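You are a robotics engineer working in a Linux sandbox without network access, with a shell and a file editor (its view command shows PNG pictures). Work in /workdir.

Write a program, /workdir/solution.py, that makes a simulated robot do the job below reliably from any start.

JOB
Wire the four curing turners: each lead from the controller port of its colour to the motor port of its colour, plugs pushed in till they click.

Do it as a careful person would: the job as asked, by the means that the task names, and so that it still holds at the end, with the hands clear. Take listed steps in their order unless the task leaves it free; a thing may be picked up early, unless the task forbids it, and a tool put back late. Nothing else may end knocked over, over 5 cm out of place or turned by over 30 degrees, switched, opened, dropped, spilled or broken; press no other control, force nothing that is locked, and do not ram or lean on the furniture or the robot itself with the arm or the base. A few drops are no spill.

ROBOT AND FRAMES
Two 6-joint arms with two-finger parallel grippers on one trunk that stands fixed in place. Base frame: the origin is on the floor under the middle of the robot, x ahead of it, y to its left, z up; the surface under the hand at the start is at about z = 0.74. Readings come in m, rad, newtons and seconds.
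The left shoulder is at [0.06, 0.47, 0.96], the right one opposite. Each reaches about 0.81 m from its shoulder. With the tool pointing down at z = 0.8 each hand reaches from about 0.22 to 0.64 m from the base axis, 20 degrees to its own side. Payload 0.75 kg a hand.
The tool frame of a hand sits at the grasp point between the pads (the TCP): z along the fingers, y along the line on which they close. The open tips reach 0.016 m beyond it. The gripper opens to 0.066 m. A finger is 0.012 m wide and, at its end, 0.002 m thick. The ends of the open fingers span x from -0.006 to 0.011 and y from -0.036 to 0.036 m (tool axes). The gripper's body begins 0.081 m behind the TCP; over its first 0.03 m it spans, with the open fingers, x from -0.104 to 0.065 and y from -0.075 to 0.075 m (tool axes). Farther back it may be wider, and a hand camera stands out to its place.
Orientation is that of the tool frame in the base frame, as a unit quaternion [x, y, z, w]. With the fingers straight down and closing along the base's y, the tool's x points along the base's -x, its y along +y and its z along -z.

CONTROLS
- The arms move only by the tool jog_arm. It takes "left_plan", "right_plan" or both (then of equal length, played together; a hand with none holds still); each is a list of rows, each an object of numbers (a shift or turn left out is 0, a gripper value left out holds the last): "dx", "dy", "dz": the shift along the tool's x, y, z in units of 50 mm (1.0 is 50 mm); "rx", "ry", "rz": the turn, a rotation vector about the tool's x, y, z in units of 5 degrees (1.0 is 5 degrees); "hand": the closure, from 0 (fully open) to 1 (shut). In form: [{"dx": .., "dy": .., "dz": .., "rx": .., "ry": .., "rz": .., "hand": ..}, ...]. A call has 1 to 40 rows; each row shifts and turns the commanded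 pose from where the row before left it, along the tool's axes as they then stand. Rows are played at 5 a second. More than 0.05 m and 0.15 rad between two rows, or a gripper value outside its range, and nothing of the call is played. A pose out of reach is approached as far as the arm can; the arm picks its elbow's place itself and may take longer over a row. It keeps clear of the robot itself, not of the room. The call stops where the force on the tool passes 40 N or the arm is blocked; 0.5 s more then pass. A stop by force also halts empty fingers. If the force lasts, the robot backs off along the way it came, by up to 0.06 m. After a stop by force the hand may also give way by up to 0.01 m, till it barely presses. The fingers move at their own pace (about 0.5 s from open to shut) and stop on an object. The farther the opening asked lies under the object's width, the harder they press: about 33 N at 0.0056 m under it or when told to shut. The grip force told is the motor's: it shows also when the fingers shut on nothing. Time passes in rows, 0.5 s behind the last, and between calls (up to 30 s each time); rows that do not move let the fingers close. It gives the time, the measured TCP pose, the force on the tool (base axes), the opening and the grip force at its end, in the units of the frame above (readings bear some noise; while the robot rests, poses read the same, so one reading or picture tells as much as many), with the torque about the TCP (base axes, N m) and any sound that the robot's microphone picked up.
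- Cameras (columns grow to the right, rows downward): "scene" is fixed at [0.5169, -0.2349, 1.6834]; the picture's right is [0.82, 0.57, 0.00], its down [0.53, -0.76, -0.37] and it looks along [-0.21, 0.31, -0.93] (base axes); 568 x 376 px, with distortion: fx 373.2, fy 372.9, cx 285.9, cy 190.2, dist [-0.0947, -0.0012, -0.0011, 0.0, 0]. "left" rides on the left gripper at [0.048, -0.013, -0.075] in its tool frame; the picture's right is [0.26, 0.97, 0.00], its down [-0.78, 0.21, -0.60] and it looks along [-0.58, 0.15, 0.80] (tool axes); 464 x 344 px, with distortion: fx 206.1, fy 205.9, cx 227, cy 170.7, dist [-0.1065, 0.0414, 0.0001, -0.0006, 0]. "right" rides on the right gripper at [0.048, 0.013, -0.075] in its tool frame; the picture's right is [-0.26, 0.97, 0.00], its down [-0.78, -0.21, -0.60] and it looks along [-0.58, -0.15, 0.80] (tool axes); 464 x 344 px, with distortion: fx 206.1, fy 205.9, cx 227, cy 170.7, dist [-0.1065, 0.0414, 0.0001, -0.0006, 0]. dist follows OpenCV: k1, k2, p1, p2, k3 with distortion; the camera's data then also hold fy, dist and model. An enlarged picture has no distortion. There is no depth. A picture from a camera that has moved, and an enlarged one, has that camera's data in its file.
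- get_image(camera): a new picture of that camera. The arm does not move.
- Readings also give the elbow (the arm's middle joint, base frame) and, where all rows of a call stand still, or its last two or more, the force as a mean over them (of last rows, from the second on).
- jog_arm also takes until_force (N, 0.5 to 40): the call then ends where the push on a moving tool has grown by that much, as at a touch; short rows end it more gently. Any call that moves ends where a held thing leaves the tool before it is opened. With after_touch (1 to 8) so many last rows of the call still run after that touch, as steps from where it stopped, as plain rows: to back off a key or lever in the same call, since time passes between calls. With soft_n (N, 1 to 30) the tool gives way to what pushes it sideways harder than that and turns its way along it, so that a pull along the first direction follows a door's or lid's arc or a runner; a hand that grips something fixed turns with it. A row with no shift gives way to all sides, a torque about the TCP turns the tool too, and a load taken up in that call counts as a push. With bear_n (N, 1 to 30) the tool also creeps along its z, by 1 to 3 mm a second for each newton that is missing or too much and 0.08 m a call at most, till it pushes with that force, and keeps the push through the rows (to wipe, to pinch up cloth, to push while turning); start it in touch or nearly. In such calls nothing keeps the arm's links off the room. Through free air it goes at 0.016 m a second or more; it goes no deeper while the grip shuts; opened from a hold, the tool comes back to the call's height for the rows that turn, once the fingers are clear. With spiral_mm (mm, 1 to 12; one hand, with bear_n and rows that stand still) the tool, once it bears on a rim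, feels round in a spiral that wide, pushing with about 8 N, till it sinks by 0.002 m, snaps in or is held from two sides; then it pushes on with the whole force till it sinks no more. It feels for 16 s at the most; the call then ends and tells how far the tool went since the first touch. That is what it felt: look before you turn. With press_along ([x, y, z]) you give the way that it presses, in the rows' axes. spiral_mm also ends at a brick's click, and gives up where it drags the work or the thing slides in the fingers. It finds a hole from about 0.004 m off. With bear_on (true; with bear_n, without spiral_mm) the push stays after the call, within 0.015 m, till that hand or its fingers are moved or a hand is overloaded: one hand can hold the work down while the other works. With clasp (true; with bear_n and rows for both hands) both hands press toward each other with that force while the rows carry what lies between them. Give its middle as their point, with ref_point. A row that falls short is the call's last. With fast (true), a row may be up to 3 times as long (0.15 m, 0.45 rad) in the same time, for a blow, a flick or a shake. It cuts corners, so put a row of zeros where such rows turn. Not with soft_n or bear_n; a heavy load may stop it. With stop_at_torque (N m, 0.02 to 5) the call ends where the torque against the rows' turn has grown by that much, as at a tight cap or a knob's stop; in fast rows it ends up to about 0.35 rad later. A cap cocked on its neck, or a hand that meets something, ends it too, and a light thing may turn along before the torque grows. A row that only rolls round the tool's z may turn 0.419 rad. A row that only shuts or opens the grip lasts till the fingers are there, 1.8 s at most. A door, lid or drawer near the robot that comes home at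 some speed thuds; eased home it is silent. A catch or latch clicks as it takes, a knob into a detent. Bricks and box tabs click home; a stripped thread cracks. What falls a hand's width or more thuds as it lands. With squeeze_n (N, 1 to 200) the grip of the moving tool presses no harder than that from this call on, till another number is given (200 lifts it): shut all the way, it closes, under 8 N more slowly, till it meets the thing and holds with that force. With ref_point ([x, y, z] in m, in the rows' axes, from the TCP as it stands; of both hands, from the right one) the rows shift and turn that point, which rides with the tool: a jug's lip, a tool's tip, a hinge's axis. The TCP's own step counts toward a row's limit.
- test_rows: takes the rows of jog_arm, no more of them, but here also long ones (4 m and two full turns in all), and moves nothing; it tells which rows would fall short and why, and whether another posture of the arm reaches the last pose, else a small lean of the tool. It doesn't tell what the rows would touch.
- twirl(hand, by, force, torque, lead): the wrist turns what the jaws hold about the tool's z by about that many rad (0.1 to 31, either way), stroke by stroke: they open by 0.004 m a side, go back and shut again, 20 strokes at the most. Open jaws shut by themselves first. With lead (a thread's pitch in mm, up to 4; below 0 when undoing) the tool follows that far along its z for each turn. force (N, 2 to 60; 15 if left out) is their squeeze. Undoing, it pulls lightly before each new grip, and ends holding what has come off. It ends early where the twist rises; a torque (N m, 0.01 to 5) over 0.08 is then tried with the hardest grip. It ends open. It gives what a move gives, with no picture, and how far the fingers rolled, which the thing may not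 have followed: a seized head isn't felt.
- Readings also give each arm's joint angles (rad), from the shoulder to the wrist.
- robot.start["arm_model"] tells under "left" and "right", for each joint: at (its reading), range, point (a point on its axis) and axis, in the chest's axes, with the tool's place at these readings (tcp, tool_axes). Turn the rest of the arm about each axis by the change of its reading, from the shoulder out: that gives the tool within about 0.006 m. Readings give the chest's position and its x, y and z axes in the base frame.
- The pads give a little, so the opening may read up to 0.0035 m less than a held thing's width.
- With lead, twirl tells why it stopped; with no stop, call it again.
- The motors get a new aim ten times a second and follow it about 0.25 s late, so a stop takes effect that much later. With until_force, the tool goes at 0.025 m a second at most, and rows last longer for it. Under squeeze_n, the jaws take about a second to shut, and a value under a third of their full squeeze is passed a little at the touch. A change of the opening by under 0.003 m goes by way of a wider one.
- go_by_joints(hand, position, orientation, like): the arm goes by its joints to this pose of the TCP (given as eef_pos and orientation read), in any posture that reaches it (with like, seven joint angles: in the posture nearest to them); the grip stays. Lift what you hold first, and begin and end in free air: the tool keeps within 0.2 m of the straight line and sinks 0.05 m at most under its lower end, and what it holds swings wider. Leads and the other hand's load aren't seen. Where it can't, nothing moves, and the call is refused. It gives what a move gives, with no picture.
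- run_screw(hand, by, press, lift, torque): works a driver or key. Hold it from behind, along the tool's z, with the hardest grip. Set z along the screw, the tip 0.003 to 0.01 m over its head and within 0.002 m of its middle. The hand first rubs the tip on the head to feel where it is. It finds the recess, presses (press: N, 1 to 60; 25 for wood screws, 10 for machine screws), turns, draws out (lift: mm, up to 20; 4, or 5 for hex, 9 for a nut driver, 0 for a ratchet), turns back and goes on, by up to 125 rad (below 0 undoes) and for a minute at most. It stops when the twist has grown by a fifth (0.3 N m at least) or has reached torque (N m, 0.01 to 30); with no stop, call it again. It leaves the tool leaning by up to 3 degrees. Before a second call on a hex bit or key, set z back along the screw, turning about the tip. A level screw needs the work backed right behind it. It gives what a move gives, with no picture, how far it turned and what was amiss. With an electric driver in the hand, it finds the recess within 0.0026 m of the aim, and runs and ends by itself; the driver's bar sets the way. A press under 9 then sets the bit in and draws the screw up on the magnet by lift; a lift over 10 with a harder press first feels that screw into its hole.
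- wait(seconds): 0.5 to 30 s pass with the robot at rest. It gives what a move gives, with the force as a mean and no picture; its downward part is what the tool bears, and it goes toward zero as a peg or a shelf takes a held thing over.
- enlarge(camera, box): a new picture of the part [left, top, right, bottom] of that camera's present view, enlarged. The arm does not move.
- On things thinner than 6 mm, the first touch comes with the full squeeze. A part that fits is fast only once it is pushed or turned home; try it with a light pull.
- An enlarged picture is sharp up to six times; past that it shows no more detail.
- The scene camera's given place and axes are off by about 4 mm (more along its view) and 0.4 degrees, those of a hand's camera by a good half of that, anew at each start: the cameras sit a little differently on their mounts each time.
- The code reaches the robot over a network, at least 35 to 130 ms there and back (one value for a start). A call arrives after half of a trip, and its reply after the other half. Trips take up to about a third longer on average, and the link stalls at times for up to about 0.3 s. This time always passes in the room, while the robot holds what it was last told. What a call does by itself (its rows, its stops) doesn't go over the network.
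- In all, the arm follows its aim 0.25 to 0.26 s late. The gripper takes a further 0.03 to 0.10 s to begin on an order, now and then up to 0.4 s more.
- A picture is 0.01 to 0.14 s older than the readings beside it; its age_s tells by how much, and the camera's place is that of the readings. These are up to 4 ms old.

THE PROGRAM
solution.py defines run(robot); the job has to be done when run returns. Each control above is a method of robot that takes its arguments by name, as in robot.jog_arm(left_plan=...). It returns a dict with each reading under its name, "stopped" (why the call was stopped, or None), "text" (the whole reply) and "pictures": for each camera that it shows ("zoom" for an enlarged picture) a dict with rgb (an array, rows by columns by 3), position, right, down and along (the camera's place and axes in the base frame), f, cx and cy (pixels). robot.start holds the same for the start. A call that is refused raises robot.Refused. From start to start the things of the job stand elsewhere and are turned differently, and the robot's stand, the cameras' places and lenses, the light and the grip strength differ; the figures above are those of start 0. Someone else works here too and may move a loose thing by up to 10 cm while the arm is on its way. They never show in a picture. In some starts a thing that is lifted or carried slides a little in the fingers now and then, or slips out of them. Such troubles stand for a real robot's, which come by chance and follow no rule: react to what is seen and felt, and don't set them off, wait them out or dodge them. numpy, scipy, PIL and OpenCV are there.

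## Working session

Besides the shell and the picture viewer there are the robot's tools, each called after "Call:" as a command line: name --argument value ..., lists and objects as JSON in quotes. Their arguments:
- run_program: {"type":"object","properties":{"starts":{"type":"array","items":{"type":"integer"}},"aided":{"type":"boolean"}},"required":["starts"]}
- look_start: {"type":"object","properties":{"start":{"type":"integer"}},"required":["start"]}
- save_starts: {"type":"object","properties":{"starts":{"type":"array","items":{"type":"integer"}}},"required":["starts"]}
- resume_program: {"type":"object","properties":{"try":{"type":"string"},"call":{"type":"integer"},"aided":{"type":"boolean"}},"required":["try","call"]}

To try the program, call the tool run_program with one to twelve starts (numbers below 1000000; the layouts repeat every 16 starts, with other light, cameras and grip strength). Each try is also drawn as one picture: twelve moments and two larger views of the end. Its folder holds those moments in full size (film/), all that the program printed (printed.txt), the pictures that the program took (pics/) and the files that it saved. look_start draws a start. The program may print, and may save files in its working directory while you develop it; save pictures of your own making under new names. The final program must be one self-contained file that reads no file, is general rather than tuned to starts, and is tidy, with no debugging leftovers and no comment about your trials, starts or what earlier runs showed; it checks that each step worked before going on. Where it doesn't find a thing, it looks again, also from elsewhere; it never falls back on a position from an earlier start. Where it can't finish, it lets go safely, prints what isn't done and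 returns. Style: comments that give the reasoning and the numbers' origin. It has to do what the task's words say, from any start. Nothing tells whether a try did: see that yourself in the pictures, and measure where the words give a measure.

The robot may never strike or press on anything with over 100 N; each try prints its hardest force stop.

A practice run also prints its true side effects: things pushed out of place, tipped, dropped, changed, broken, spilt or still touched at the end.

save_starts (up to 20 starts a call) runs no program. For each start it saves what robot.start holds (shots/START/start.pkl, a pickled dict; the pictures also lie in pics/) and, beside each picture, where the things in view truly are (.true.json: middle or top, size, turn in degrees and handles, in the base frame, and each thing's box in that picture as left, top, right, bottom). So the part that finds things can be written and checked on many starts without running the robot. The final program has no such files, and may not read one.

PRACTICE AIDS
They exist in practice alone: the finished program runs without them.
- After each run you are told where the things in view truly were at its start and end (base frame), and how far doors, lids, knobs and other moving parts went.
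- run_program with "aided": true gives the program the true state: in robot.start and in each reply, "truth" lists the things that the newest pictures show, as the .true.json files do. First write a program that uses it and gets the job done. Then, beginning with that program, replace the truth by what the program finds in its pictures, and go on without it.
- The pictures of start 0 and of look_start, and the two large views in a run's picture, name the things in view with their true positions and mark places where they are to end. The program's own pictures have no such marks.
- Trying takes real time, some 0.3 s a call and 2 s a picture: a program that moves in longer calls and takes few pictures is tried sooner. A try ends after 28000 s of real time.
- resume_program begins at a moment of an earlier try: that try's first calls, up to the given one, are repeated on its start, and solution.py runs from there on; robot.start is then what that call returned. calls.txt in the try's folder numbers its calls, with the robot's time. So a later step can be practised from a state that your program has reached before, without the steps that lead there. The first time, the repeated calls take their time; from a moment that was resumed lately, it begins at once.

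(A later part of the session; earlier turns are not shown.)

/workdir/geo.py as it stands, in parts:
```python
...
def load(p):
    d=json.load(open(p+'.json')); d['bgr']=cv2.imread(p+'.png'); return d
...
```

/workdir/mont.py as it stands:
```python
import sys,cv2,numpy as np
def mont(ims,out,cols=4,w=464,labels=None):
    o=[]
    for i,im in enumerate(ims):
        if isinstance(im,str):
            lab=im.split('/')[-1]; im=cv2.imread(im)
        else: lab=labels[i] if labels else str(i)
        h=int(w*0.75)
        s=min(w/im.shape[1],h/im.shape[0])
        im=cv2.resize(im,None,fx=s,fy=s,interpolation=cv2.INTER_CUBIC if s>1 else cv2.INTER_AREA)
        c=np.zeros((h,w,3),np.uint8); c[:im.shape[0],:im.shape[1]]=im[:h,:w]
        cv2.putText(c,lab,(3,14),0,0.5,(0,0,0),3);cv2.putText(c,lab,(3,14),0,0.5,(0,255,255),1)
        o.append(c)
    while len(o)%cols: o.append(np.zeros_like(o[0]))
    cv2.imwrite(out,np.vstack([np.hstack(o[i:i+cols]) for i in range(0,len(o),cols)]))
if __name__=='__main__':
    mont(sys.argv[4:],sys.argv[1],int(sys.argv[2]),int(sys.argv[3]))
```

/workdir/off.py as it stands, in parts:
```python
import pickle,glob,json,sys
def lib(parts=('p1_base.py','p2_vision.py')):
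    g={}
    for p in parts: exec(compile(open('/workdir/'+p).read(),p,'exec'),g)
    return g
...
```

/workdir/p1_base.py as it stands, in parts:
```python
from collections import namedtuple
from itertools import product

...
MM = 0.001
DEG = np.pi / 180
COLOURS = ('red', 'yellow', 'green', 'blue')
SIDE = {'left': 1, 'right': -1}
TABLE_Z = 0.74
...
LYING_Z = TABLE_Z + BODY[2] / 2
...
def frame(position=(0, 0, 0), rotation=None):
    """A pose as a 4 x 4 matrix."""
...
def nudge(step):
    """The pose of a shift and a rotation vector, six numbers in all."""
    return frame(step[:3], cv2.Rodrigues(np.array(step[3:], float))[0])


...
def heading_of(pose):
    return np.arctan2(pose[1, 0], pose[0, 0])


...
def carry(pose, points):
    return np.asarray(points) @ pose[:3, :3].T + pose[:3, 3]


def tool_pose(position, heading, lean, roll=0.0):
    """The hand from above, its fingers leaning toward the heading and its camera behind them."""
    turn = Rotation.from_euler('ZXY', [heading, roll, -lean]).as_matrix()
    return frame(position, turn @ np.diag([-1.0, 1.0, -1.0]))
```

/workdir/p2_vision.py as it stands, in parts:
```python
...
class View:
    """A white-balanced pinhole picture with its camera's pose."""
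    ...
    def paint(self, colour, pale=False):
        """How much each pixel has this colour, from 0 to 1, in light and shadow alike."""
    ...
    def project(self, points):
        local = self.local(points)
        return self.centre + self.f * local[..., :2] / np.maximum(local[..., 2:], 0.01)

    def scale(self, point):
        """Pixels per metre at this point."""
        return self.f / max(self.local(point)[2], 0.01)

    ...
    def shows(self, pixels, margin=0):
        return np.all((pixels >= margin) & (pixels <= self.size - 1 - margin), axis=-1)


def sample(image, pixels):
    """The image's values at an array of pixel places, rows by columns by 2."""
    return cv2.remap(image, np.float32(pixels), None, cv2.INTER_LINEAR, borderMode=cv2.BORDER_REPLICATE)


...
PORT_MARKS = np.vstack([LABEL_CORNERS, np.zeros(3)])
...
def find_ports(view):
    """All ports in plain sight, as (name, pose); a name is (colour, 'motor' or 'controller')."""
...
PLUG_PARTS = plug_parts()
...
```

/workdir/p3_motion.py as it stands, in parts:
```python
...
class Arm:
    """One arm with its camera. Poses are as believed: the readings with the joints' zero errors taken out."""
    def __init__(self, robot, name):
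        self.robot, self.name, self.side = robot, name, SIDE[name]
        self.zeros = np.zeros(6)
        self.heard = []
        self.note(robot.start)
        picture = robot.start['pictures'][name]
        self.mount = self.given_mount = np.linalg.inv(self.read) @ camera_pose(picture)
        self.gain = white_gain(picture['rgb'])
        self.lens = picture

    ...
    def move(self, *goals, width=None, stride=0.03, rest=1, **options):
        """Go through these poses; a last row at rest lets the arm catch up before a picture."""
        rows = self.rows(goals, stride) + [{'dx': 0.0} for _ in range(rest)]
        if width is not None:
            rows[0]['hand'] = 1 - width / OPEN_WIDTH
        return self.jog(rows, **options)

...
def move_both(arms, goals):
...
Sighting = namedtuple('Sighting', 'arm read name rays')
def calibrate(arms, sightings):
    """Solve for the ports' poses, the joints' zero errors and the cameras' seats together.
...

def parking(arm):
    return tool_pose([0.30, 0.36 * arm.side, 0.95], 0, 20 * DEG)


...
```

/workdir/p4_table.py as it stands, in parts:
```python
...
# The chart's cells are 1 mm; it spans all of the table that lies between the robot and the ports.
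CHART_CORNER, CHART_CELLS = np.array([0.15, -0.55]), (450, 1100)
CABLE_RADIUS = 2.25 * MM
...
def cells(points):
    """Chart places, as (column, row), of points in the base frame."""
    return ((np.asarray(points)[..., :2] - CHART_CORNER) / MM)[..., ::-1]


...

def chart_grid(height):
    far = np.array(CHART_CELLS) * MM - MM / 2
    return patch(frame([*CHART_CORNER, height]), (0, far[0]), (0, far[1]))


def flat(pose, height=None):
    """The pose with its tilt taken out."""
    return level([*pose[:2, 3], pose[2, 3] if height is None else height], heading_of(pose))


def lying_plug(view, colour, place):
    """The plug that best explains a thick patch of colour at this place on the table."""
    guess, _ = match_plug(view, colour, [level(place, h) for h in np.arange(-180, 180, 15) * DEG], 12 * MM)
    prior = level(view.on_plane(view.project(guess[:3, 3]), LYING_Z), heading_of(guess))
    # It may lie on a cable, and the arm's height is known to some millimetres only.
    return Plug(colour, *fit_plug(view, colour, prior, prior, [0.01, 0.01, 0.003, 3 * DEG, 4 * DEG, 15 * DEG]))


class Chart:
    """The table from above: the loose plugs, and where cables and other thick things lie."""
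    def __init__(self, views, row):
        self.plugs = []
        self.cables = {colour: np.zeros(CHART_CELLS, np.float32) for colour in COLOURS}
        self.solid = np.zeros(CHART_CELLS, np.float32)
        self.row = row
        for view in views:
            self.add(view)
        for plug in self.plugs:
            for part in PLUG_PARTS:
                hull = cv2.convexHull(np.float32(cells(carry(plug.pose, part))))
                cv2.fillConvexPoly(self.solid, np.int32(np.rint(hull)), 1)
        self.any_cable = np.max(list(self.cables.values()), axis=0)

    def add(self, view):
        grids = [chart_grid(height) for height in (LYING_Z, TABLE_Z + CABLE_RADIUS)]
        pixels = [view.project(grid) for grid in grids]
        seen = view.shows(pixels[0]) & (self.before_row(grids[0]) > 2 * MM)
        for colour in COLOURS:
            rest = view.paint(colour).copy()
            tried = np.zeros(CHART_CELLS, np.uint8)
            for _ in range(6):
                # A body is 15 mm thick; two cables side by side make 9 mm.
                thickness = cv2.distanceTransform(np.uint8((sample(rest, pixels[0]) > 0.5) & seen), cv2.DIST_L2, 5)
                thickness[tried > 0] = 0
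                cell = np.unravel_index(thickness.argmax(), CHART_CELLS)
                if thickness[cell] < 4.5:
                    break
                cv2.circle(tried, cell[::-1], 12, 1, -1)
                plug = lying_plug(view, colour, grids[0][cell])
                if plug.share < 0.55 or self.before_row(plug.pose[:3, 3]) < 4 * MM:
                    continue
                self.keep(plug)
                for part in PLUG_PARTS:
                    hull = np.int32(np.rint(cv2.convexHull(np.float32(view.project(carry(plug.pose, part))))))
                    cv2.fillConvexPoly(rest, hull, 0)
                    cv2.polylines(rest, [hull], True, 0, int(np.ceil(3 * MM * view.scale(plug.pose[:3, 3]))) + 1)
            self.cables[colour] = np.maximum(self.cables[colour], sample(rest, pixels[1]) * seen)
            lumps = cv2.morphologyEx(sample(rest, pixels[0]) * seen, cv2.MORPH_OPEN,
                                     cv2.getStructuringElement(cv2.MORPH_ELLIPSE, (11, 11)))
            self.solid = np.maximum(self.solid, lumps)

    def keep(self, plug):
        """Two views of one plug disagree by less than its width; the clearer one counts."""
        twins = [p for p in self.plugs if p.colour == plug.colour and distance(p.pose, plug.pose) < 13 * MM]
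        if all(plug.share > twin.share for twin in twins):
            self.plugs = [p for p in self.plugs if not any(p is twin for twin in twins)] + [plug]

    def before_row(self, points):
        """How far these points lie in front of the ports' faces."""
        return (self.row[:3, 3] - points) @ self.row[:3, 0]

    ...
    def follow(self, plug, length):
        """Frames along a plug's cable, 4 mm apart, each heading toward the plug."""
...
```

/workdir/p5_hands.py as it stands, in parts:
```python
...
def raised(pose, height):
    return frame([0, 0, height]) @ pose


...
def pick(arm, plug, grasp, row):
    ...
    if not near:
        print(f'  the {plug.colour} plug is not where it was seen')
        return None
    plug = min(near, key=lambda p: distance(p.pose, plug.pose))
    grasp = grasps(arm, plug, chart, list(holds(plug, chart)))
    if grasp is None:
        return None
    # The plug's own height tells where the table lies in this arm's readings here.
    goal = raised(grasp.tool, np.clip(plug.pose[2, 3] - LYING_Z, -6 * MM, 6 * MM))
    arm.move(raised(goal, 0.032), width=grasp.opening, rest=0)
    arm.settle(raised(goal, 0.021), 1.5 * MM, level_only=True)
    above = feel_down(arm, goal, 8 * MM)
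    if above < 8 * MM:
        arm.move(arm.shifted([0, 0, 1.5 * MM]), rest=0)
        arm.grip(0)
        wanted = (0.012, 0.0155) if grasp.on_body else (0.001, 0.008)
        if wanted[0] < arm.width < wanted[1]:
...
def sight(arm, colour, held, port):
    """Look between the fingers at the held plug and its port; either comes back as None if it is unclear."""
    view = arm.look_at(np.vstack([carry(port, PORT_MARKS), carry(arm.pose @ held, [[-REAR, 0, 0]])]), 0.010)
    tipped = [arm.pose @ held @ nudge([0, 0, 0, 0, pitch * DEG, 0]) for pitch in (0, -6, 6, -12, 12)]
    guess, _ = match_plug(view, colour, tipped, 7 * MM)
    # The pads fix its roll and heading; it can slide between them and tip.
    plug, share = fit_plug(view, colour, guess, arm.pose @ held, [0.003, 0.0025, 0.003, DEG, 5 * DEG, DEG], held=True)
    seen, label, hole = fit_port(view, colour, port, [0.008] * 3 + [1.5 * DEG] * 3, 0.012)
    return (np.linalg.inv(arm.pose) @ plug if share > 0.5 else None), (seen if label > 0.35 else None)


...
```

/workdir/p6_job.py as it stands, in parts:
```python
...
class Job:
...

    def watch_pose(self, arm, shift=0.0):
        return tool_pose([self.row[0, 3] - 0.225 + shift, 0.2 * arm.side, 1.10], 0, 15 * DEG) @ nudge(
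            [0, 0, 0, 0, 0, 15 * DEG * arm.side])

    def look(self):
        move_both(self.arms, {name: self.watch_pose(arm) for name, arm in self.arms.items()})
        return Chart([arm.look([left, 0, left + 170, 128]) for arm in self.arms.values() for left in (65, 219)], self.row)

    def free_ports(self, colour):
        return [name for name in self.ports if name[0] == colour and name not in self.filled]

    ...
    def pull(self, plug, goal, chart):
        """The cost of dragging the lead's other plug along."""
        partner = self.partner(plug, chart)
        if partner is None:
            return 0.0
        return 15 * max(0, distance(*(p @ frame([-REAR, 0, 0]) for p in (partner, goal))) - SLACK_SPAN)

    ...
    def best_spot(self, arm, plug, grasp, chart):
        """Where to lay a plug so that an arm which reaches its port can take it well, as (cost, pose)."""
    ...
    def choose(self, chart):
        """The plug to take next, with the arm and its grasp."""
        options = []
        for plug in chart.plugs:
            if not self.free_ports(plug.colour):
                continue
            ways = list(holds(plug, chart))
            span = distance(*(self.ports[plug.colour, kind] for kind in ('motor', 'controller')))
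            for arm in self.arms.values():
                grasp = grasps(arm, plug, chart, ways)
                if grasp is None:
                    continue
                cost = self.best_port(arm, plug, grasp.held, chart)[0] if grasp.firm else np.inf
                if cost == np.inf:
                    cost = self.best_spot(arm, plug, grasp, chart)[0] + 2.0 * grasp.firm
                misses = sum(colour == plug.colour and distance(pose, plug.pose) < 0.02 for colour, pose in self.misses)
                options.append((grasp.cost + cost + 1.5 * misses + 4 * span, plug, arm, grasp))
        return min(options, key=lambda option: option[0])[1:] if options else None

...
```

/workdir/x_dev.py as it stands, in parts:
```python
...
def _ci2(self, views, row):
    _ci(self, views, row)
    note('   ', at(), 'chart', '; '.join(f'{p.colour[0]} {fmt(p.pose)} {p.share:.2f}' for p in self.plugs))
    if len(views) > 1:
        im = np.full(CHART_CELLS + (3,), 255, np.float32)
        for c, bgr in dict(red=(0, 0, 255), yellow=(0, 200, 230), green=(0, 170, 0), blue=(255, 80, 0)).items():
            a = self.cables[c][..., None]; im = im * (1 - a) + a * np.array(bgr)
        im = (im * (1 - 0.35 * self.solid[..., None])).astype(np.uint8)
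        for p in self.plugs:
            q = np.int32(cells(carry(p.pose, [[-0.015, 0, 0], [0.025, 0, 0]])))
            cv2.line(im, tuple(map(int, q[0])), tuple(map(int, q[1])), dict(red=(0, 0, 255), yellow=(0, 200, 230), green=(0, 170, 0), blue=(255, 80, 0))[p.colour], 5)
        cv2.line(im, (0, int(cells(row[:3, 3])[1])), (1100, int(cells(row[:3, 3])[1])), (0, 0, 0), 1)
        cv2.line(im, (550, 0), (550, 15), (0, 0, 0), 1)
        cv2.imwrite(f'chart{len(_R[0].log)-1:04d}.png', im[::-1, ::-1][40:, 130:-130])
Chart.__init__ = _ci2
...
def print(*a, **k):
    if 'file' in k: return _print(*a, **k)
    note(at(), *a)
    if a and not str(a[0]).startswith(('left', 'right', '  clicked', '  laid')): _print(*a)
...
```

```bash
cd /workdir
python3 - <<'E'
s=open('p3_motion.py').read()
a=s.index("def parking(")
s=s[:a]+'''def facing_down(arm, position, lean, roll=0.0):
    """A pose for looking; the camera sits rolled by 15 degrees, and turning against that levels its picture."""
    return tool_pose(position, 0, lean, roll) @ nudge([0, 0, 0, 0, 0, 15 * DEG * arm.side])


def parking(arm):
    return facing_down(arm, [0.29, 0.2 * arm.side, 1.10], 15 * DEG)


def survey_ports(arms):
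    """Find the eight ports and calibrate the arms on them."""
    sightings, ports = [], {}
    # Each round looks from other places: (x, how far to the arm's own side, z, lean).
    rounds = [[(0.37, 0.02, 0.92, 45), (0.39, 0.22, 0.94, 35)],
              [(0.40, 0.10, 0.88, 45), (0.40, 0.30, 0.88, 45)],
              [(0.33, -0.04, 0.93, 50), (0.35, 0.15, 0.95, 38)]]
    for stops in rounds:
        for arm in arms.values():
            for x, y, z, lean in stops:
                arm.move(facing_down(arm, [x, y * arm.side, z], lean * DEG), stride=0.04, rest=2)
                for left in (20, 147, 274):
                    view = arm.look([left, 5, left + 170, 132])
                    for name, pose in find_ports(view).items():
                        rays = (view.project(carry(pose, PORT_MARKS)) - view.centre) / view.f
                        sightings.append(Sighting(arm, arm.read, name, rays))
            arm.move(parking(arm), stride=0.04, rest=0)
        if all(len({s.name for s in sightings if s.arm is arm}) >= 3 for arm in arms.values()):
            ports = calibrate(arms, sightings)
            if len(ports) == 2 * len(COLOURS):
                break
    return ports


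'''
s=s.replace("        self.zeros = np.zeros(6)\n","        self.zeros = np.zeros(6)\n        self.pad_offset = 0.0\n")
open('p3_motion.py','w').write(s)

s=open('p4_table.py').read()
s=s.replace("np.array([0.15, -0.55]), (450, 1100)","np.array([0.17, -0.5]), (390, 1000)")
a=s.index("    def add(self"); b=s.index("    def keep(self")
s=s[:a]+'''    def add(self, view):
        grid = chart_grid(LYING_Z)
        pixels, low_pixels = (np.float32(view.project(g)) for g in (grid, chart_grid(TABLE_Z + CABLE_RADIUS)))
        seen = view.shows(pixels) & (self.before_row(grid) > 2 * MM)
        for colour in COLOURS:
            rest = view.paint(colour).copy()
            thickness = cv2.distanceTransform(np.uint8((sample(rest, pixels) > 0.5) & seen), cv2.DIST_L2, 5)
            for _ in range(6):
                # A body is 15 mm thick; two cables side by side make 9 mm.
                cell = np.unravel_index(thickness.argmax(), CHART_CELLS)
                if thickness[cell] < 4.5:
                    break
                cv2.circle(thickness, (int(cell[1]), int(cell[0])), 12, 0, -1)
                plug = lying_plug(view, colour, grid[cell])
                if plug.share < 0.55 or self.before_row(plug.pose[:3, 3]) < 4 * MM:
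                    continue
                self.keep(plug)
                for part in PLUG_PARTS:
                    corners = carry(plug.pose, part)
                    blank(rest, view.project(corners), 0, 1.5 * MM * view.scale(plug.pose[:3, 3]))
                    blank(thickness, cells(corners), 0, 2)
            self.cables[colour] = np.maximum(self.cables[colour], sample(rest, low_pixels) * seen)
            lumps = cv2.morphologyEx(sample(rest, pixels) * seen, cv2.MORPH_OPEN, np.ones((10, 10)))
            self.solid = np.maximum(self.solid, lumps)

'''+s[b:]
s=s.replace('''                hull = cv2.convexHull(np.float32(cells(carry(plug.pose, part))))
                cv2.fillConvexPoly(self.solid, np.int32(np.rint(hull)), 1)''','''                blank(self.solid, cells(carry(plug.pose, part)), 1, 0)''')
s=s.replace('''def flat(pose''','''def blank(image, points, value, margin):
    """Fill the hull of these points, with a margin in pixels."""
    hull = np.int32(np.rint(cv2.convexHull(np.float32(points))))
    cv2.fillConvexPoly(image, hull, value)
    cv2.polylines(image, [hull], True, value, int(2 * margin) + 1)


def flat(pose''')
s=s.replace("def chart_grid(height):","@lru_cache\ndef chart_grid(height):")
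open('p4_table.py','w').write(s)
s=open('p1_base.py').read()
s=s.replace("from itertools","from functools import lru_cache\nfrom itertools",1)
open('p1_base.py','w').write(s)

s=open('p6_job.py').read()
a=s.index("    def watch_pose("); b=s.index("    def free_ports(")
s=s[:a]+'''    def watch_pose(self, arm, shift=0.0):
        aim = self.row[1, 3] + 0.15 * arm.side
        return facing_down(arm, [self.row[0, 3] - 0.225 + shift, 0.2 * arm.side, 1.10], 15 * DEG,
                           np.arctan2(aim - 0.2 * arm.side, 0.36))

    def look(self):
        move_both(self.arms, {name: self.watch_pose(arm) for name, arm in self.arms.items()})
        return Chart([arm.look([112, 0, 342, 172]) for arm in self.arms.values()], self.row)

'''+s[b:]
s=s.replace('''                    cost = self.best_spot(arm, plug, grasp, chart)[0] + 2.0 * grasp.firm
''','''                    cost = 1.0 + 2.0 * grasp.firm + self.pull(plug, frame([0.38, 0, LYING_Z]), chart)
''')
open('p6_job.py','w').write(s)
s=open('p5_hands.py').read()
s=s.replace("    goal = raised(grasp.tool, np.clip(plug.pose[2, 3] - LYING_Z, -6 * MM, 6 * MM))","    goal = raised(grasp.tool, np.clip(plug.pose[2, 3] - LYING_Z, -4 * MM, 2 * MM)) @ frame([0, -arm.pad_offset, 0])")
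s=s.replace('''    return (np.linalg.inv(arm.pose) @ plug if share > 0.5 else None)''','''    if share > 0.7:
        arm.pad_offset += 0.3 * (carry(np.linalg.inv(arm.pose), plug[:3, 3])[1] - arm.pad_offset)
    return (np.linalg.inv(arm.pose) @ plug if share > 0.5 else None)''')
open('p5_hands.py','w').write(s)
s=open('x_dev.py').read()
s=s.replace("(1100, int","(1000, int").replace("(550, 0), (550, 15)","(500, 0), (500, 15)").replace("[40:, 130:-130]","[10:, 80:-80]")
open('x_dev.py','w').write(s)
E
cat > /tmp/t.py <<'E'
import sys; sys.path.insert(0,'/workdir')
import pickle,numpy as np,time,glob,cProfile,pstats
from off import lib
g=lib(sorted(p.split('/')[-1] for p in glob.glob('/workdir/p[1-9]_*.py'))); globals().update(g)
np.set_printoptions(suppress=True,linewidth=200,precision=3)
log=pickle.load(open('/workdir/runs/011_start0/log.pkl','rb')); x=pickle.load(open('/tmp/x0.pkl','rb'))
class R: start=log[0][2]
arms={n:Arm(R,n) for n in SIDE}
ports,err=pickle.load(open('/workdir/runs/007_start0/cal.pkl','rb'))
arms['left'].zeros=x[3:9]; arms['right'].zeros=x[17:23]
job=Job(arms,ports); views=[]
for n,k,r in log[2:8]:
    if n=='enlarge':
        a=arms[k['camera']]; v=View(r['pictures']['zoom'],a.gain); a.read=v.pose@np.linalg.inv(a.mount); v.pose=a.pose@a.mount; views.append(v)
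t=time.time(); ch=Chart(views,job.row); print(time.time()-t)
for p in ch.plugs: print(p.colour,p.pose[:3,3],round(heading_of(p.pose)/DEG),round(p.share,2),len(ch.follow(p,0.1)))
t=time.time(); c=job.choose(ch); print(time.time()-t); print(c[0].colour,c[0].pose[:3,3],c[1].name,c[2].cost)
t=time.time(); print(job.best_spot(c[1],c[0],c[2],ch),time.time()-t)
E
python3 /tmp/t.py; ./build.sh x_dev.py
```

```text
4.093576669692993
yellow [ 0.401 -0.098  0.745] -13 1.0 15
yellow [ 0.411 -0.033  0.745] -12 1.0 23
green [0.473 0.175 0.746] 4 0.86 25
blue [0.448 0.125 0.746] -16 0.95 25
green [0.468 0.242 0.746] 5 0.93 25
red [ 0.405 -0.218  0.745] 18 0.92 19
red [ 0.384 -0.155  0.745] 19 0.93 11
blue [0.434 0.064 0.744] -13 0.97 25
1.629262924194336
blue [0.434 0.064 0.744] left 0.0
(np.float64(0.09913119679019655), array([[1.   , 0.   , 0.   , 0.44 ],
       [0.   , 1.   , 0.   , 0.015],
       [0.   , 0.   , 1.   , 0.747],
       [0.   , 0.   , 0.   , 1.   ]])) 0.538646936416626
```

Call:
run_program --starts '[0,7,12]' --aided true

```text
start 0: the program ran to its end; ended at 508 s after 370 calls; force stops 2, the hardest at 40 N; side effects: none; picture: runs/012_start0/film.png
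truly, at the start (base frame, m): green lead middle [0.37, 0.199, 0.744]; green plug middle [0.47, 0.241, 0.747], turned -85.0 degrees; green plug middle [0.476, 0.175, 0.747], turned -86.0 degrees; blue lead middle [0.341, 0.121, 0.744]; blue plug middle [0.45, 0.125, 0.748], turned -106.0 degrees; blue plug middle [0.432, 0.061, 0.747], turned -106.0 degrees; yellow lead middle [0.306, -0.048, 0.743]; yellow plug middle [0.413, -0.031, 0.747], turned -99.0 degrees; yellow plug middle [0.403, -0.097, 0.747], turned -99.0 degrees; red lead middle [0.296, -0.219, 0.743]; red plug middle [0.384, -0.155, 0.747], turned -72.0 degrees; red plug middle [0.405, -0.218, 0.747], turned -72.0 degrees
truly, at the end (base frame, m): green lead middle [0.429, -0.101, 0.775]; green plug middle [0.505, -0.22, 0.78], turned -90.0 degrees; green plug middle [0.504, 0.005, 0.779], turned -90.0 degrees; blue lead middle [0.416, -0.053, 0.778]; blue plug middle [0.505, -0.13, 0.78], turned -90.0 degrees; blue plug middle [0.455, -0.023, 0.767], turned 32.0 degrees; yellow lead middle [0.448, 0.124, 0.783]; yellow plug middle [0.505, 0.045, 0.78], turned -89.0 degrees; yellow plug middle [0.504, 0.27, 0.779], turned -89.0 degrees; red lead middle [0.42, 0.126, 0.762]; red plug middle [0.504, 0.085, 0.78], turned -91.0 degrees; red plug middle [0.504, 0.18, 0.779], turned -89.0 degrees
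  no click from the green plug
  no click from the green plug
  a finger stopped 10 mm above the table
  a finger stopped 13 mm above the table
  a finger stopped 15 mm above the table
  no click from the red plug
not plugged in: []

start 7: the program ran to its end; ended at 593 s after 429 calls; force stops 1, the hardest at 40 N; side effects: none; picture: runs/012_start7/film.png
truly, at the start (base frame, m): green lead middle [0.336, 0.237, 0.743]; green plug middle [0.44, 0.204, 0.747], turned -125.0 degrees; green plug middle [0.402, 0.15, 0.747], turned -125.0 degrees; blue lead middle [0.325, 0.044, 0.743]; blue plug middle [0.434, 0.037, 0.747], turned -111.0 degrees; blue plug middle [0.41, -0.024, 0.747], turned -111.0 degrees; yellow lead middle [0.313, -0.149, 0.743]; yellow plug middle [0.403, -0.099, 0.747], turned -70.0 degrees; yellow plug middle [0.426, -0.161, 0.747], turned -70.0 degrees; red lead middle [0.274, -0.248, 0.743]; red plug middle [0.373, -0.203, 0.747], turned -83.0 degrees; red plug middle [0.381, -0.268, 0.747], turned -83.0 degrees
truly, at the end (base frame, m): green lead middle [0.404, 0.036, 0.754]; green plug middle [0.486, 0.169, 0.748], turned -40.0 degrees; green plug middle [0.505, -0.045, 0.78], turned -91.0 degrees; blue lead middle [0.424, -0.149, 0.761]; blue plug middle [0.504, -0.179, 0.78], turned -92.0 degrees; blue plug middle [0.504, -0.086, 0.78], turned -87.0 degrees; yellow lead middle [0.42, 0.113, 0.77]; yellow plug middle [0.505, -0.005, 0.78], turned -91.0 degrees; yellow plug middle [0.505, 0.22, 0.78], turned -89.0 degrees; red lead middle [0.423, 0.088, 0.775]; red plug middle [0.49, 0.131, 0.755], turned 131.0 degrees; red plug middle [0.504, 0.035, 0.779], turned -90.0 degrees
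  no click from the red plug
  the fingers closed to 2.5 mm, not on the yellow plug
  a finger stopped 18 mm above the table
  a finger stopped 17 mm above the table
  a finger stopped 18 mm above the table
  a finger stopped 15 mm above the table
  a finger stopped 13 mm above the table
  a finger stopped 13 mm above the table
  a finger stopped 13 mm above the table
  a finger stopped 12 mm above the table
  a finger stopped 12 mm above the table
  a finger stopped 12 mm above the table
  a finger stopped 12 mm above the table
  a finger stopped 12 mm above the table
not plugged in: [('green', 'motor')]

start 12: the program ran to its end; ended at 436 s after 295 calls; force stops 0; side effects: none; picture: runs/012_start12/film.png
truly, at the start (base frame, m): green lead middle [0.326, 0.367, 0.743]; green plug middle [0.435, 0.373, 0.747], turned -105.0 degrees; green plug middle [0.418, 0.309, 0.747], turned -105.0 degrees; blue lead middle [0.329, 0.177, 0.743]; blue plug middle [0.42, 0.229, 0.747], turned -74.0 degrees; blue plug middle [0.441, 0.172, 0.747], turned -82.0 degrees; yellow lead middle [0.323, 0.04, 0.743]; yellow plug middle [0.432, 0.062, 0.747], turned -94.0 degrees; yellow plug middle [0.421, -0.002, 0.747], turned -100.0 degrees; red lead middle [0.336, -0.074, 0.743]; red plug middle [0.445, -0.067, 0.747], turned -104.0 degrees; red plug middle [0.428, -0.131, 0.747], turned -105.0 degrees
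truly, at the end (base frame, m): green lead middle [0.448, -0.113, 0.769]; green plug middle [0.465, 0.014, 0.753], turned 80.0 degrees; green plug middle [0.505, -0.12, 0.78], turned -90.0 degrees; blue lead middle [0.46, 0.095, 0.781]; blue plug middle [0.504, -0.027, 0.779], turned -98.0 degrees; blue plug middle [0.504, 0.067, 0.78], turned -95.0 degrees; yellow lead middle [0.459, 0.237, 0.785]; yellow plug middle [0.505, 0.369, 0.78], turned -89.0 degrees; yellow plug middle [0.504, 0.145, 0.78], turned -91.0 degrees; red lead middle [0.42, 0.24, 0.761]; red plug middle [0.504, 0.185, 0.78], turned -91.0 degrees; red plug middle [0.505, 0.28, 0.78], turned -89.0 degrees
  no click from the yellow plug
  no click from the yellow plug
  no click from the yellow plug
  the yellow plug is not where it was seen
  the yellow plug is not where it was seen
not plugged in: []
```

```bash
cd /workdir; cut -c1-210 runs/012_start0/notes.txt | grep -v " chart " | head -120; python3 mont.py v/a.png 4 480 runs/012_start0/chart*.png
```

```text
[22 p14] left hand takes the blue plug at [0.433 0.063]
    [27 p15] feel_down above 3.2 off [-0.3  1.9]
    [30 p15] pick (0.0, 0.028, True, True) width 0.0141
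    [34 p16] sight plug 0.87 moved [ 0.8 -2.4  1.6] -2 port 0.61 0.63 moved [0.2 0.6 1.6] tip [-30.1  -4.   -0.6] [-24.  -2.  -1.]
    [36 p17] sight plug 0.89 moved [ 0.2  0.1 -0.2] -0 port 0.48 0.57 moved [0.1 0.  0.1] tip [-18.8   0.5  -2.6] [-24.   0.   0.]
    [38 p18] sight plug 0.88 moved [ 0.1 -0.  -0.1] -1 port 0.55 0.54 moved [-0.1  0.1 -0.2] tip [-11.1  -1.6   0.3] [-24.  -0.   0.]
    [40 p18] before push [-3.5 -0.8  0.5] [-24.   0.   0.] stretch 0.558 [-11.9  12.8   2.8]
    [41] ['the left tool went since the first touch: [0.006, -0.0003, -0.0011]', 'heard: snap', 'stopped in row 3 (left hand): it sank and bears again, or is held from two sides; the commanded pose is now th']
    [41 p18] after push [13.2 -1.4 -3.1] [-23.   2.  -1.] [ 0.8 -0.7  2.5] 0.014
[43 p18]   clicked into the controller
[46 p20] left hand takes the green plug at [0.477 0.176]
    [52 p21] feel_down above 3.2 off [1.2 0.8]
    [55 p21] pick (0.0, 0.028, True, True) width 0.0139
    [59 p22] sight plug 0.96 moved [-0.3 -2.5  2.1] -6 port 0.59 0.61 moved [-0.   0.3  1.7] tip [-30.1  -1.2  -2.6] [-18.  -5.   1.]
    [61 p23] sight plug 0.94 moved [ 0.5  0.1 -0.6] 1 port 0.52 0.56 moved [ 0.   0.2 -0.2] tip [-14.3   2.1  -1.9] [-18.   1.   1.]
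    [63 p24] sight plug 0.91 moved [-0.3 -0.   0.3] 0 port 0.57 0.52 moved [0.  0.3 0. ] tip [-11.9   0.3  -1.3] [-18.   1.   0.]
    [65 p24] before push [-3.8 -1.5  1.2] [-18.  -0.  -0.] stretch 0.545 [-11.3  11.1   2.5]
    [66] ['the left tool went since the first touch: [0.0006, -0.0059, -0.0018]', 'stopped in row 3 (left hand): the force on the tool passed its limit at 40 N (the readings are from after the ']
    [66 p24] after push [  2.7 -12.3  -6.7] [-16.   4.  -4.] [ 4.6 -5.3  0.1] 0.0139
[66 p24]   no click from the green plug
    [70 p25] sight plug 0.91 moved [-0.   0.1 -0.3] -2 port 0.66 0.64 moved [ 0.1  0.2 -0.1] tip [-29.5  -0.7   9. ] [-18.  -2.   0.]
    [72 p26] sight plug 0.96 moved [-0.1 -0.1  0.4] 1 port 0.61 0.56 moved [ 0.4 -0.3 -0. ] tip [-15.1  -1.3   2.9] [-18.   1.  -0.]
    [74 p27] sight plug 0.94 moved [-0.1 -0.1  0.3] 1 port 0.64 0.51 moved [-0.2  0.1  0.1] tip [-11.5  -2.5  -0. ] [-18.   1.   0.]
    [76 p27] before push [-2.6 -0.1  2.3] [-18.  -0.   0.] stretch 0.542 [ 1.2 -2.3  2.3]
    [77] ['the left tool went since the first touch: [0.0007, -0.008, -0.0038]', 'stopped in row 3 (left hand): the force on the tool passed its limit at 40 N (the readings are from after the ']
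    [77 p27] after push [  2.4 -10.5 -12.3] [-16.   5.  -3.] [ 5.6 -6.7 -0.7] 0.0139
[77 p27]   no click from the green plug
    [81 p28] sight plug 0.90 moved [-0.2  0.1 -0.2] -1 port 0.66 0.63 moved [-0.3 -0.1  0. ] tip [-28.9  -1.1  10.9] [-19.  -2.  -0.]
    [83 p29] sight plug 0.96 moved [ 0.3 -0.  -0.1] 0 port 0.61 0.53 moved [ 0.4 -0.2 -0. ] tip [-14.9  -1.7   1.1] [-18.   0.  -0.]
    [85 p30] sight plug 0.89 moved [ 0.3  0.1 -0.3] -0 port 0.57 0.57 moved [-0.1  0.5 -0.1] tip [-8.6  1.6  0.2] [-18.  -0.   0.]
    [87 p30] before push [-4.7 -0.2 -1.5] [-18.   0.   0.] stretch 0.547 [-11.8  10.6   1.4]
    [88] ['the left tool went since the first touch: [0.006, -0.0004, -0.0004]', 'heard: snap', 'stopped in row 3 (left hand): it sank and bears again, or is held from two sides; the commanded pose is now th']
    [88 p30] after push [12.  -1.  -2.9] [-17.   2.  -0.] [ 3.  -2.4  4.9] 0.0139
[90 p30]   clicked into the controller
[93 p32] left hand takes the yellow plug at [ 0.417 -0.03 ]
    [98 p33] feel_down above 1.2 off [ 0.9 -1.2]
    [101 p33] pick (np.float64(0.2), 0.028, True, True) width 0.0138
    [105 p34] sight plug 0.85 moved [ 1.4 -2.6  0.4] 0 port 0.73 0.51 moved [0.3 0.6 1.5] tip [-27.5  -1.   -7.8] [-6.  0. -0.]
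    [107 p35] sight plug 0.87 moved [ 0.2  0.  -0.2] -0 port 0.68 0.46 moved [ 0.1 -0.4 -0.2] tip [-14.6   0.5  -0.7] [-6. -0.  0.]
    [109 p36] sight plug 0.87 moved [ 0.2  0.1 -0.2] -0 port 0.68 0.46 moved [-0.1  0.  -0.1] tip [-11.1   0.3  -0.5] [-6. -0.  0.]
    [111 p36] before push [-4.1 -0.2  0.4] [-6.  0. -0.] stretch 0.537 [-10.4  10.7   1.7]
    [112] ['the left tool went since the first touch: [0.006, -0.0005, -0.0007]', 'heard: snap', 'stopped in row 3 (left hand): it sank and bears again, or is held from two sides; the commanded pose is now th']
    [112 p36] after push [12.7 -0.3 -2.4] [-5.  2. -0.] [ 3.9 -4.2  2.5] 0.0139
[114 p36]   clicked into the controller
[117 p38] right hand takes the blue plug at [ 0.481 -0.024]
    [128 p39] feel_down above 10.3 off [-5.4  1.2]
[128 p39]   a finger stopped 10 mm above the table
    [129 p39] pick None width 0.0278
[132 p41] right hand takes the blue plug at [ 0.477 -0.022]
    [140 p42] feel_down above 13.1 off [-1.1  3.3]
[140 p42]   a finger stopped 13 mm above the table
    [141 p42] pick None width 0.0281
[144 p44] right hand takes the red plug at [ 0.385 -0.156]
    [152 p45] feel_down above 2.0 off [0.5 1.6]
    [155 p45] pick (0.0, 0.028, True, True) width 0.0139
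[155 p45]   laid down at [ 0.38  -0.015]
    [158 p45] feel_down above -3.8 off [-0.7  2. ]
[163 p47] left hand takes the red plug at [ 0.38  -0.007]
    [171 p48] feel_down above 14.8 off [-1.5  0.9]
[171 p48]   a finger stopped 15 mm above the table
    [172 p48] pick None width 0.028
[175 p50] left hand takes the red plug at [ 0.38  -0.007]
    [181 p51] feel_down above 6.6 off [-0.5  6. ]
    [184 p51] pick (0.01, 0.028, True, True) width 0.0138
    [188 p52] sight plug 0.93 moved [-0.7 -2.4  2.2] 4 port 0.73 0.48 moved [0.5 0.2 1.4] tip [-30.8   1.3  -5.3] [0. 4. 1.]
    [190 p53] sight plug 0.98 moved [-0.3 -0.   0.3] 1 port 0.77 0.42 moved [-0.4  0.  -0.4] tip [-15.6  -0.4  -1. ] [1. 1. 0.]
    [192 p54] sight plug 0.91 moved [ 0.5  0.1 -0.3] -1 port 0.77 0.08 moved [ 4.9  2.3 -1.6] tip [-12.   -4.9   4.1] [-1. -1. -0.]
    [194 p54] before push [-2.9  0.2 -0.1] [-0.  0.  0.] stretch 0.515 [-8.7  9.1  2.3]
    [195] ['the left tool went since the first touch: [0.0055, -0.0002, 0.0001]', 'heard: snap', 'stopped in row 3 (left hand): it sank and bears again, or is held from two sides; the commanded pose is now th']
    [195 p54] after push [ 7.5 -1.9 -0.7] [ 1.  1. -0.] [-0.3 -0.9 -0.7] 0.0138
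[197 p54]   clicked into the controller
[200 p56] right hand takes the red plug at [ 0.39  -0.149]
    [205 p57] feel_down above 1.5 off [ 1.4 -1.1]
    [208 p57] pick (0.0, 0.028, True, True) width 0.0139
[208 p57]   laid down at [ 0.38  -0.015]
    [211 p57] feel_down above -2.0 off [-0.7 -2.2]
[216 p59] left hand takes the red plug at [ 0.385 -0.022]
    [224 p60] feel_down above 3.6 off [0.5 0.5]
    [227 p60] pick (0.0, 0.028, True, True) width 0.0142
    [231 p61] sight plug 0.93 moved [ 1.6 -2.4  2.9] 3 port 0.73 0.72 moved [-1.3 -0.2  1.6] tip [-24.7   0.5  -4.5] [-1.  4.  1.]
    [233 p62] sight plug 0.91 moved [ 0.1  0.  -0.1] -1 port 0.68 0.75 moved [ 1.2 -0.2 -0.4] tip [-13.9   2.    3.8] [-0. -0.  0.]
    [235 p63] sight plug 0.91 moved [-0.2 -0.   0.2] 1 port 0.70 0.71 moved [-1.3 -0.3  0.2] tip [-13.    2.3  -3.2] [0. 1. 0.]
    [237 p63] before push [-4.  -1.4  0. ] [-0. -0. -0.] stretch 0.445 [-7.9  5.6  1.8]
    [238] ['the left tool went since the first touch: [0.0057, 0.0035, 0.0031]', 'stopped in row 3 (left hand): it sank and bears again, or is held from two sides; the commanded pose is now th']
    [238 p63] after push [ 9.9  1.4 -1.7] [ 2.  4. -1.] [ 2.8 -1.8  0.8] 0.0141
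[238 p63]   no click from the red plug
    [242 p64] sight plug 0.84 moved [-0.9 -0.1  0.2] 2 port 0.77 0.79 moved [0.2 0.2 0.1] tip [-28.6  -1.4   5.8] [ 0.  1. -1.]
    [244 p65] sight plug 0.91 moved [ 0.3  0.1 -0.3] -1 port 0.73 0.80 moved [-0.6 -0.4  0. ] tip [-15.4   0.5   0.2] [-0.  0.  0.]
    [246 p66] sight plug 0.82 moved [ 0.1  0.  -0. ] -0 port 0.75 0.74 moved [ 0.9  0.2 -0.1] tip [-10.7  -1.6   0.4] [-0. -0. -0.]
    [248 p66] before push [-3.5 -0.4 -0.2] [0. 0. 0.] stretch 0.442 [-9.6  5.7  2.5]
    [249] ['the left tool went since the first touch: [0.0056, 0.0, 0.0001]', 'heard: snap', 'stopped in row 3 (left hand): it sank and bears again, or is held from two sides; the commanded pose is now th']
    [249 p66] after push [13.1  0.9 -2.1] [1. 1. 0.] [-0.1 -0.7  1.7] 0.0141
[251 p66]   clicked into the motor
[254 p68] left hand takes the green plug at [0.45  0.203]
    [264 p69] feel_down above 2.9 off [ 0.5 -1.4]
    [267 p69] pick (0.0, 0.028, True, True) width 0.014
[267 p69]   laid down at [ 0.38  -0.015]
    [270 p69] feel_down above -1.9 off [1.3 4. ]
[275 p71] right hand takes the green plug at [ 0.397 -0.026]
    [280 p72] feel_down above 1.9 off [-0.8  1.1]
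    [283 p72] pick (np.float64(0.29), 0.028, True, True) width 0.0137
    [287 p73] sight plug 0.96 moved [-1.   0.4  1.6] 4 port 0.66 0.77 moved [ 0.  -0.5 -1.7] tip [-28.7  -2.5  -3.2] [ 0.  4. -0.]
    [289 p74] sight plug 0.98 moved [-0.2  0.1  0.2] 0 port 0.64 0.78 moved [-0.9 -0.   0.1] tip [-13.5  -2.9   0.6] [ 0.  0. -0.]
    [291 p75] sight plug 0.93 moved [ 0.1 -0.  -0.1] -0 port 0.73 0.85 moved [ 0.7 -0.3 -0.1] tip [-10.9   0.2   0.8] [ 1. -0. -0.]
    [293 p75] before push [-5.2  1.5 -0.5] [0. 0. 0.] stretch 0.424 [-8.2 -4.   3.1]
    [294] ['the right tool went since the first touch: [0.0063, 0.0, -0.0001]', 'heard: snap', 'stopped in row 3 (right hand): it sank and bears again, or is held from two sides; the commanded pose is now t']
    [294 p75] after push [11.9  0.2 -3. ] [-1.  2.  0.] [0.2 0.8 1.7] 0.0137
[296 p75]   clicked into the motor
[299 p77] right hand takes the yellow plug at [ 0.496 -0.135]
    [304 p78] feel_down above 1.2 off [-1.1 -1.6]
    [307 p78] pick (0.0, 0.028, True, True) width 0.0136
[307 p78]   laid down at [0.365 0.03 ]
    [310 p78] feel_down above -3.0 off [ 1.5 -0.3]
[315 p80] right hand takes the blue plug at [ 0.481 -0.058]
    [320] ['heard: pop']
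    [325 p81] feel_down above 3.2 off [0.1 1.9]
    [328 p81] pick (0.06, 0.028, True, True) width 0.0137
    [332 p82] sight plug 1.00 moved [-1.6  0.3  0.4] 1 port 0.61 0.48 moved [ 0.2 -0.8 -2.2] tip [-28.7  -4.7  -3.8] [ 0.  2. -1.]
    [334 p83] sight plug 0.94 moved [ 0.1  0.1 -0.1] 0 port 0.73 0.75 moved [-0.9 -0.1  0.4] tip [-16.6   1.2  -1.8] [ 0. -0. -0.]
    [336 p84] sight plug 0.96 moved [ 0.1  0.  -0. ] -0 port 0.70 0.79 moved [ 0.5  0.  -0.3] tip [-9.1 -0.1  0.6] [-0. -1.  0.]
```

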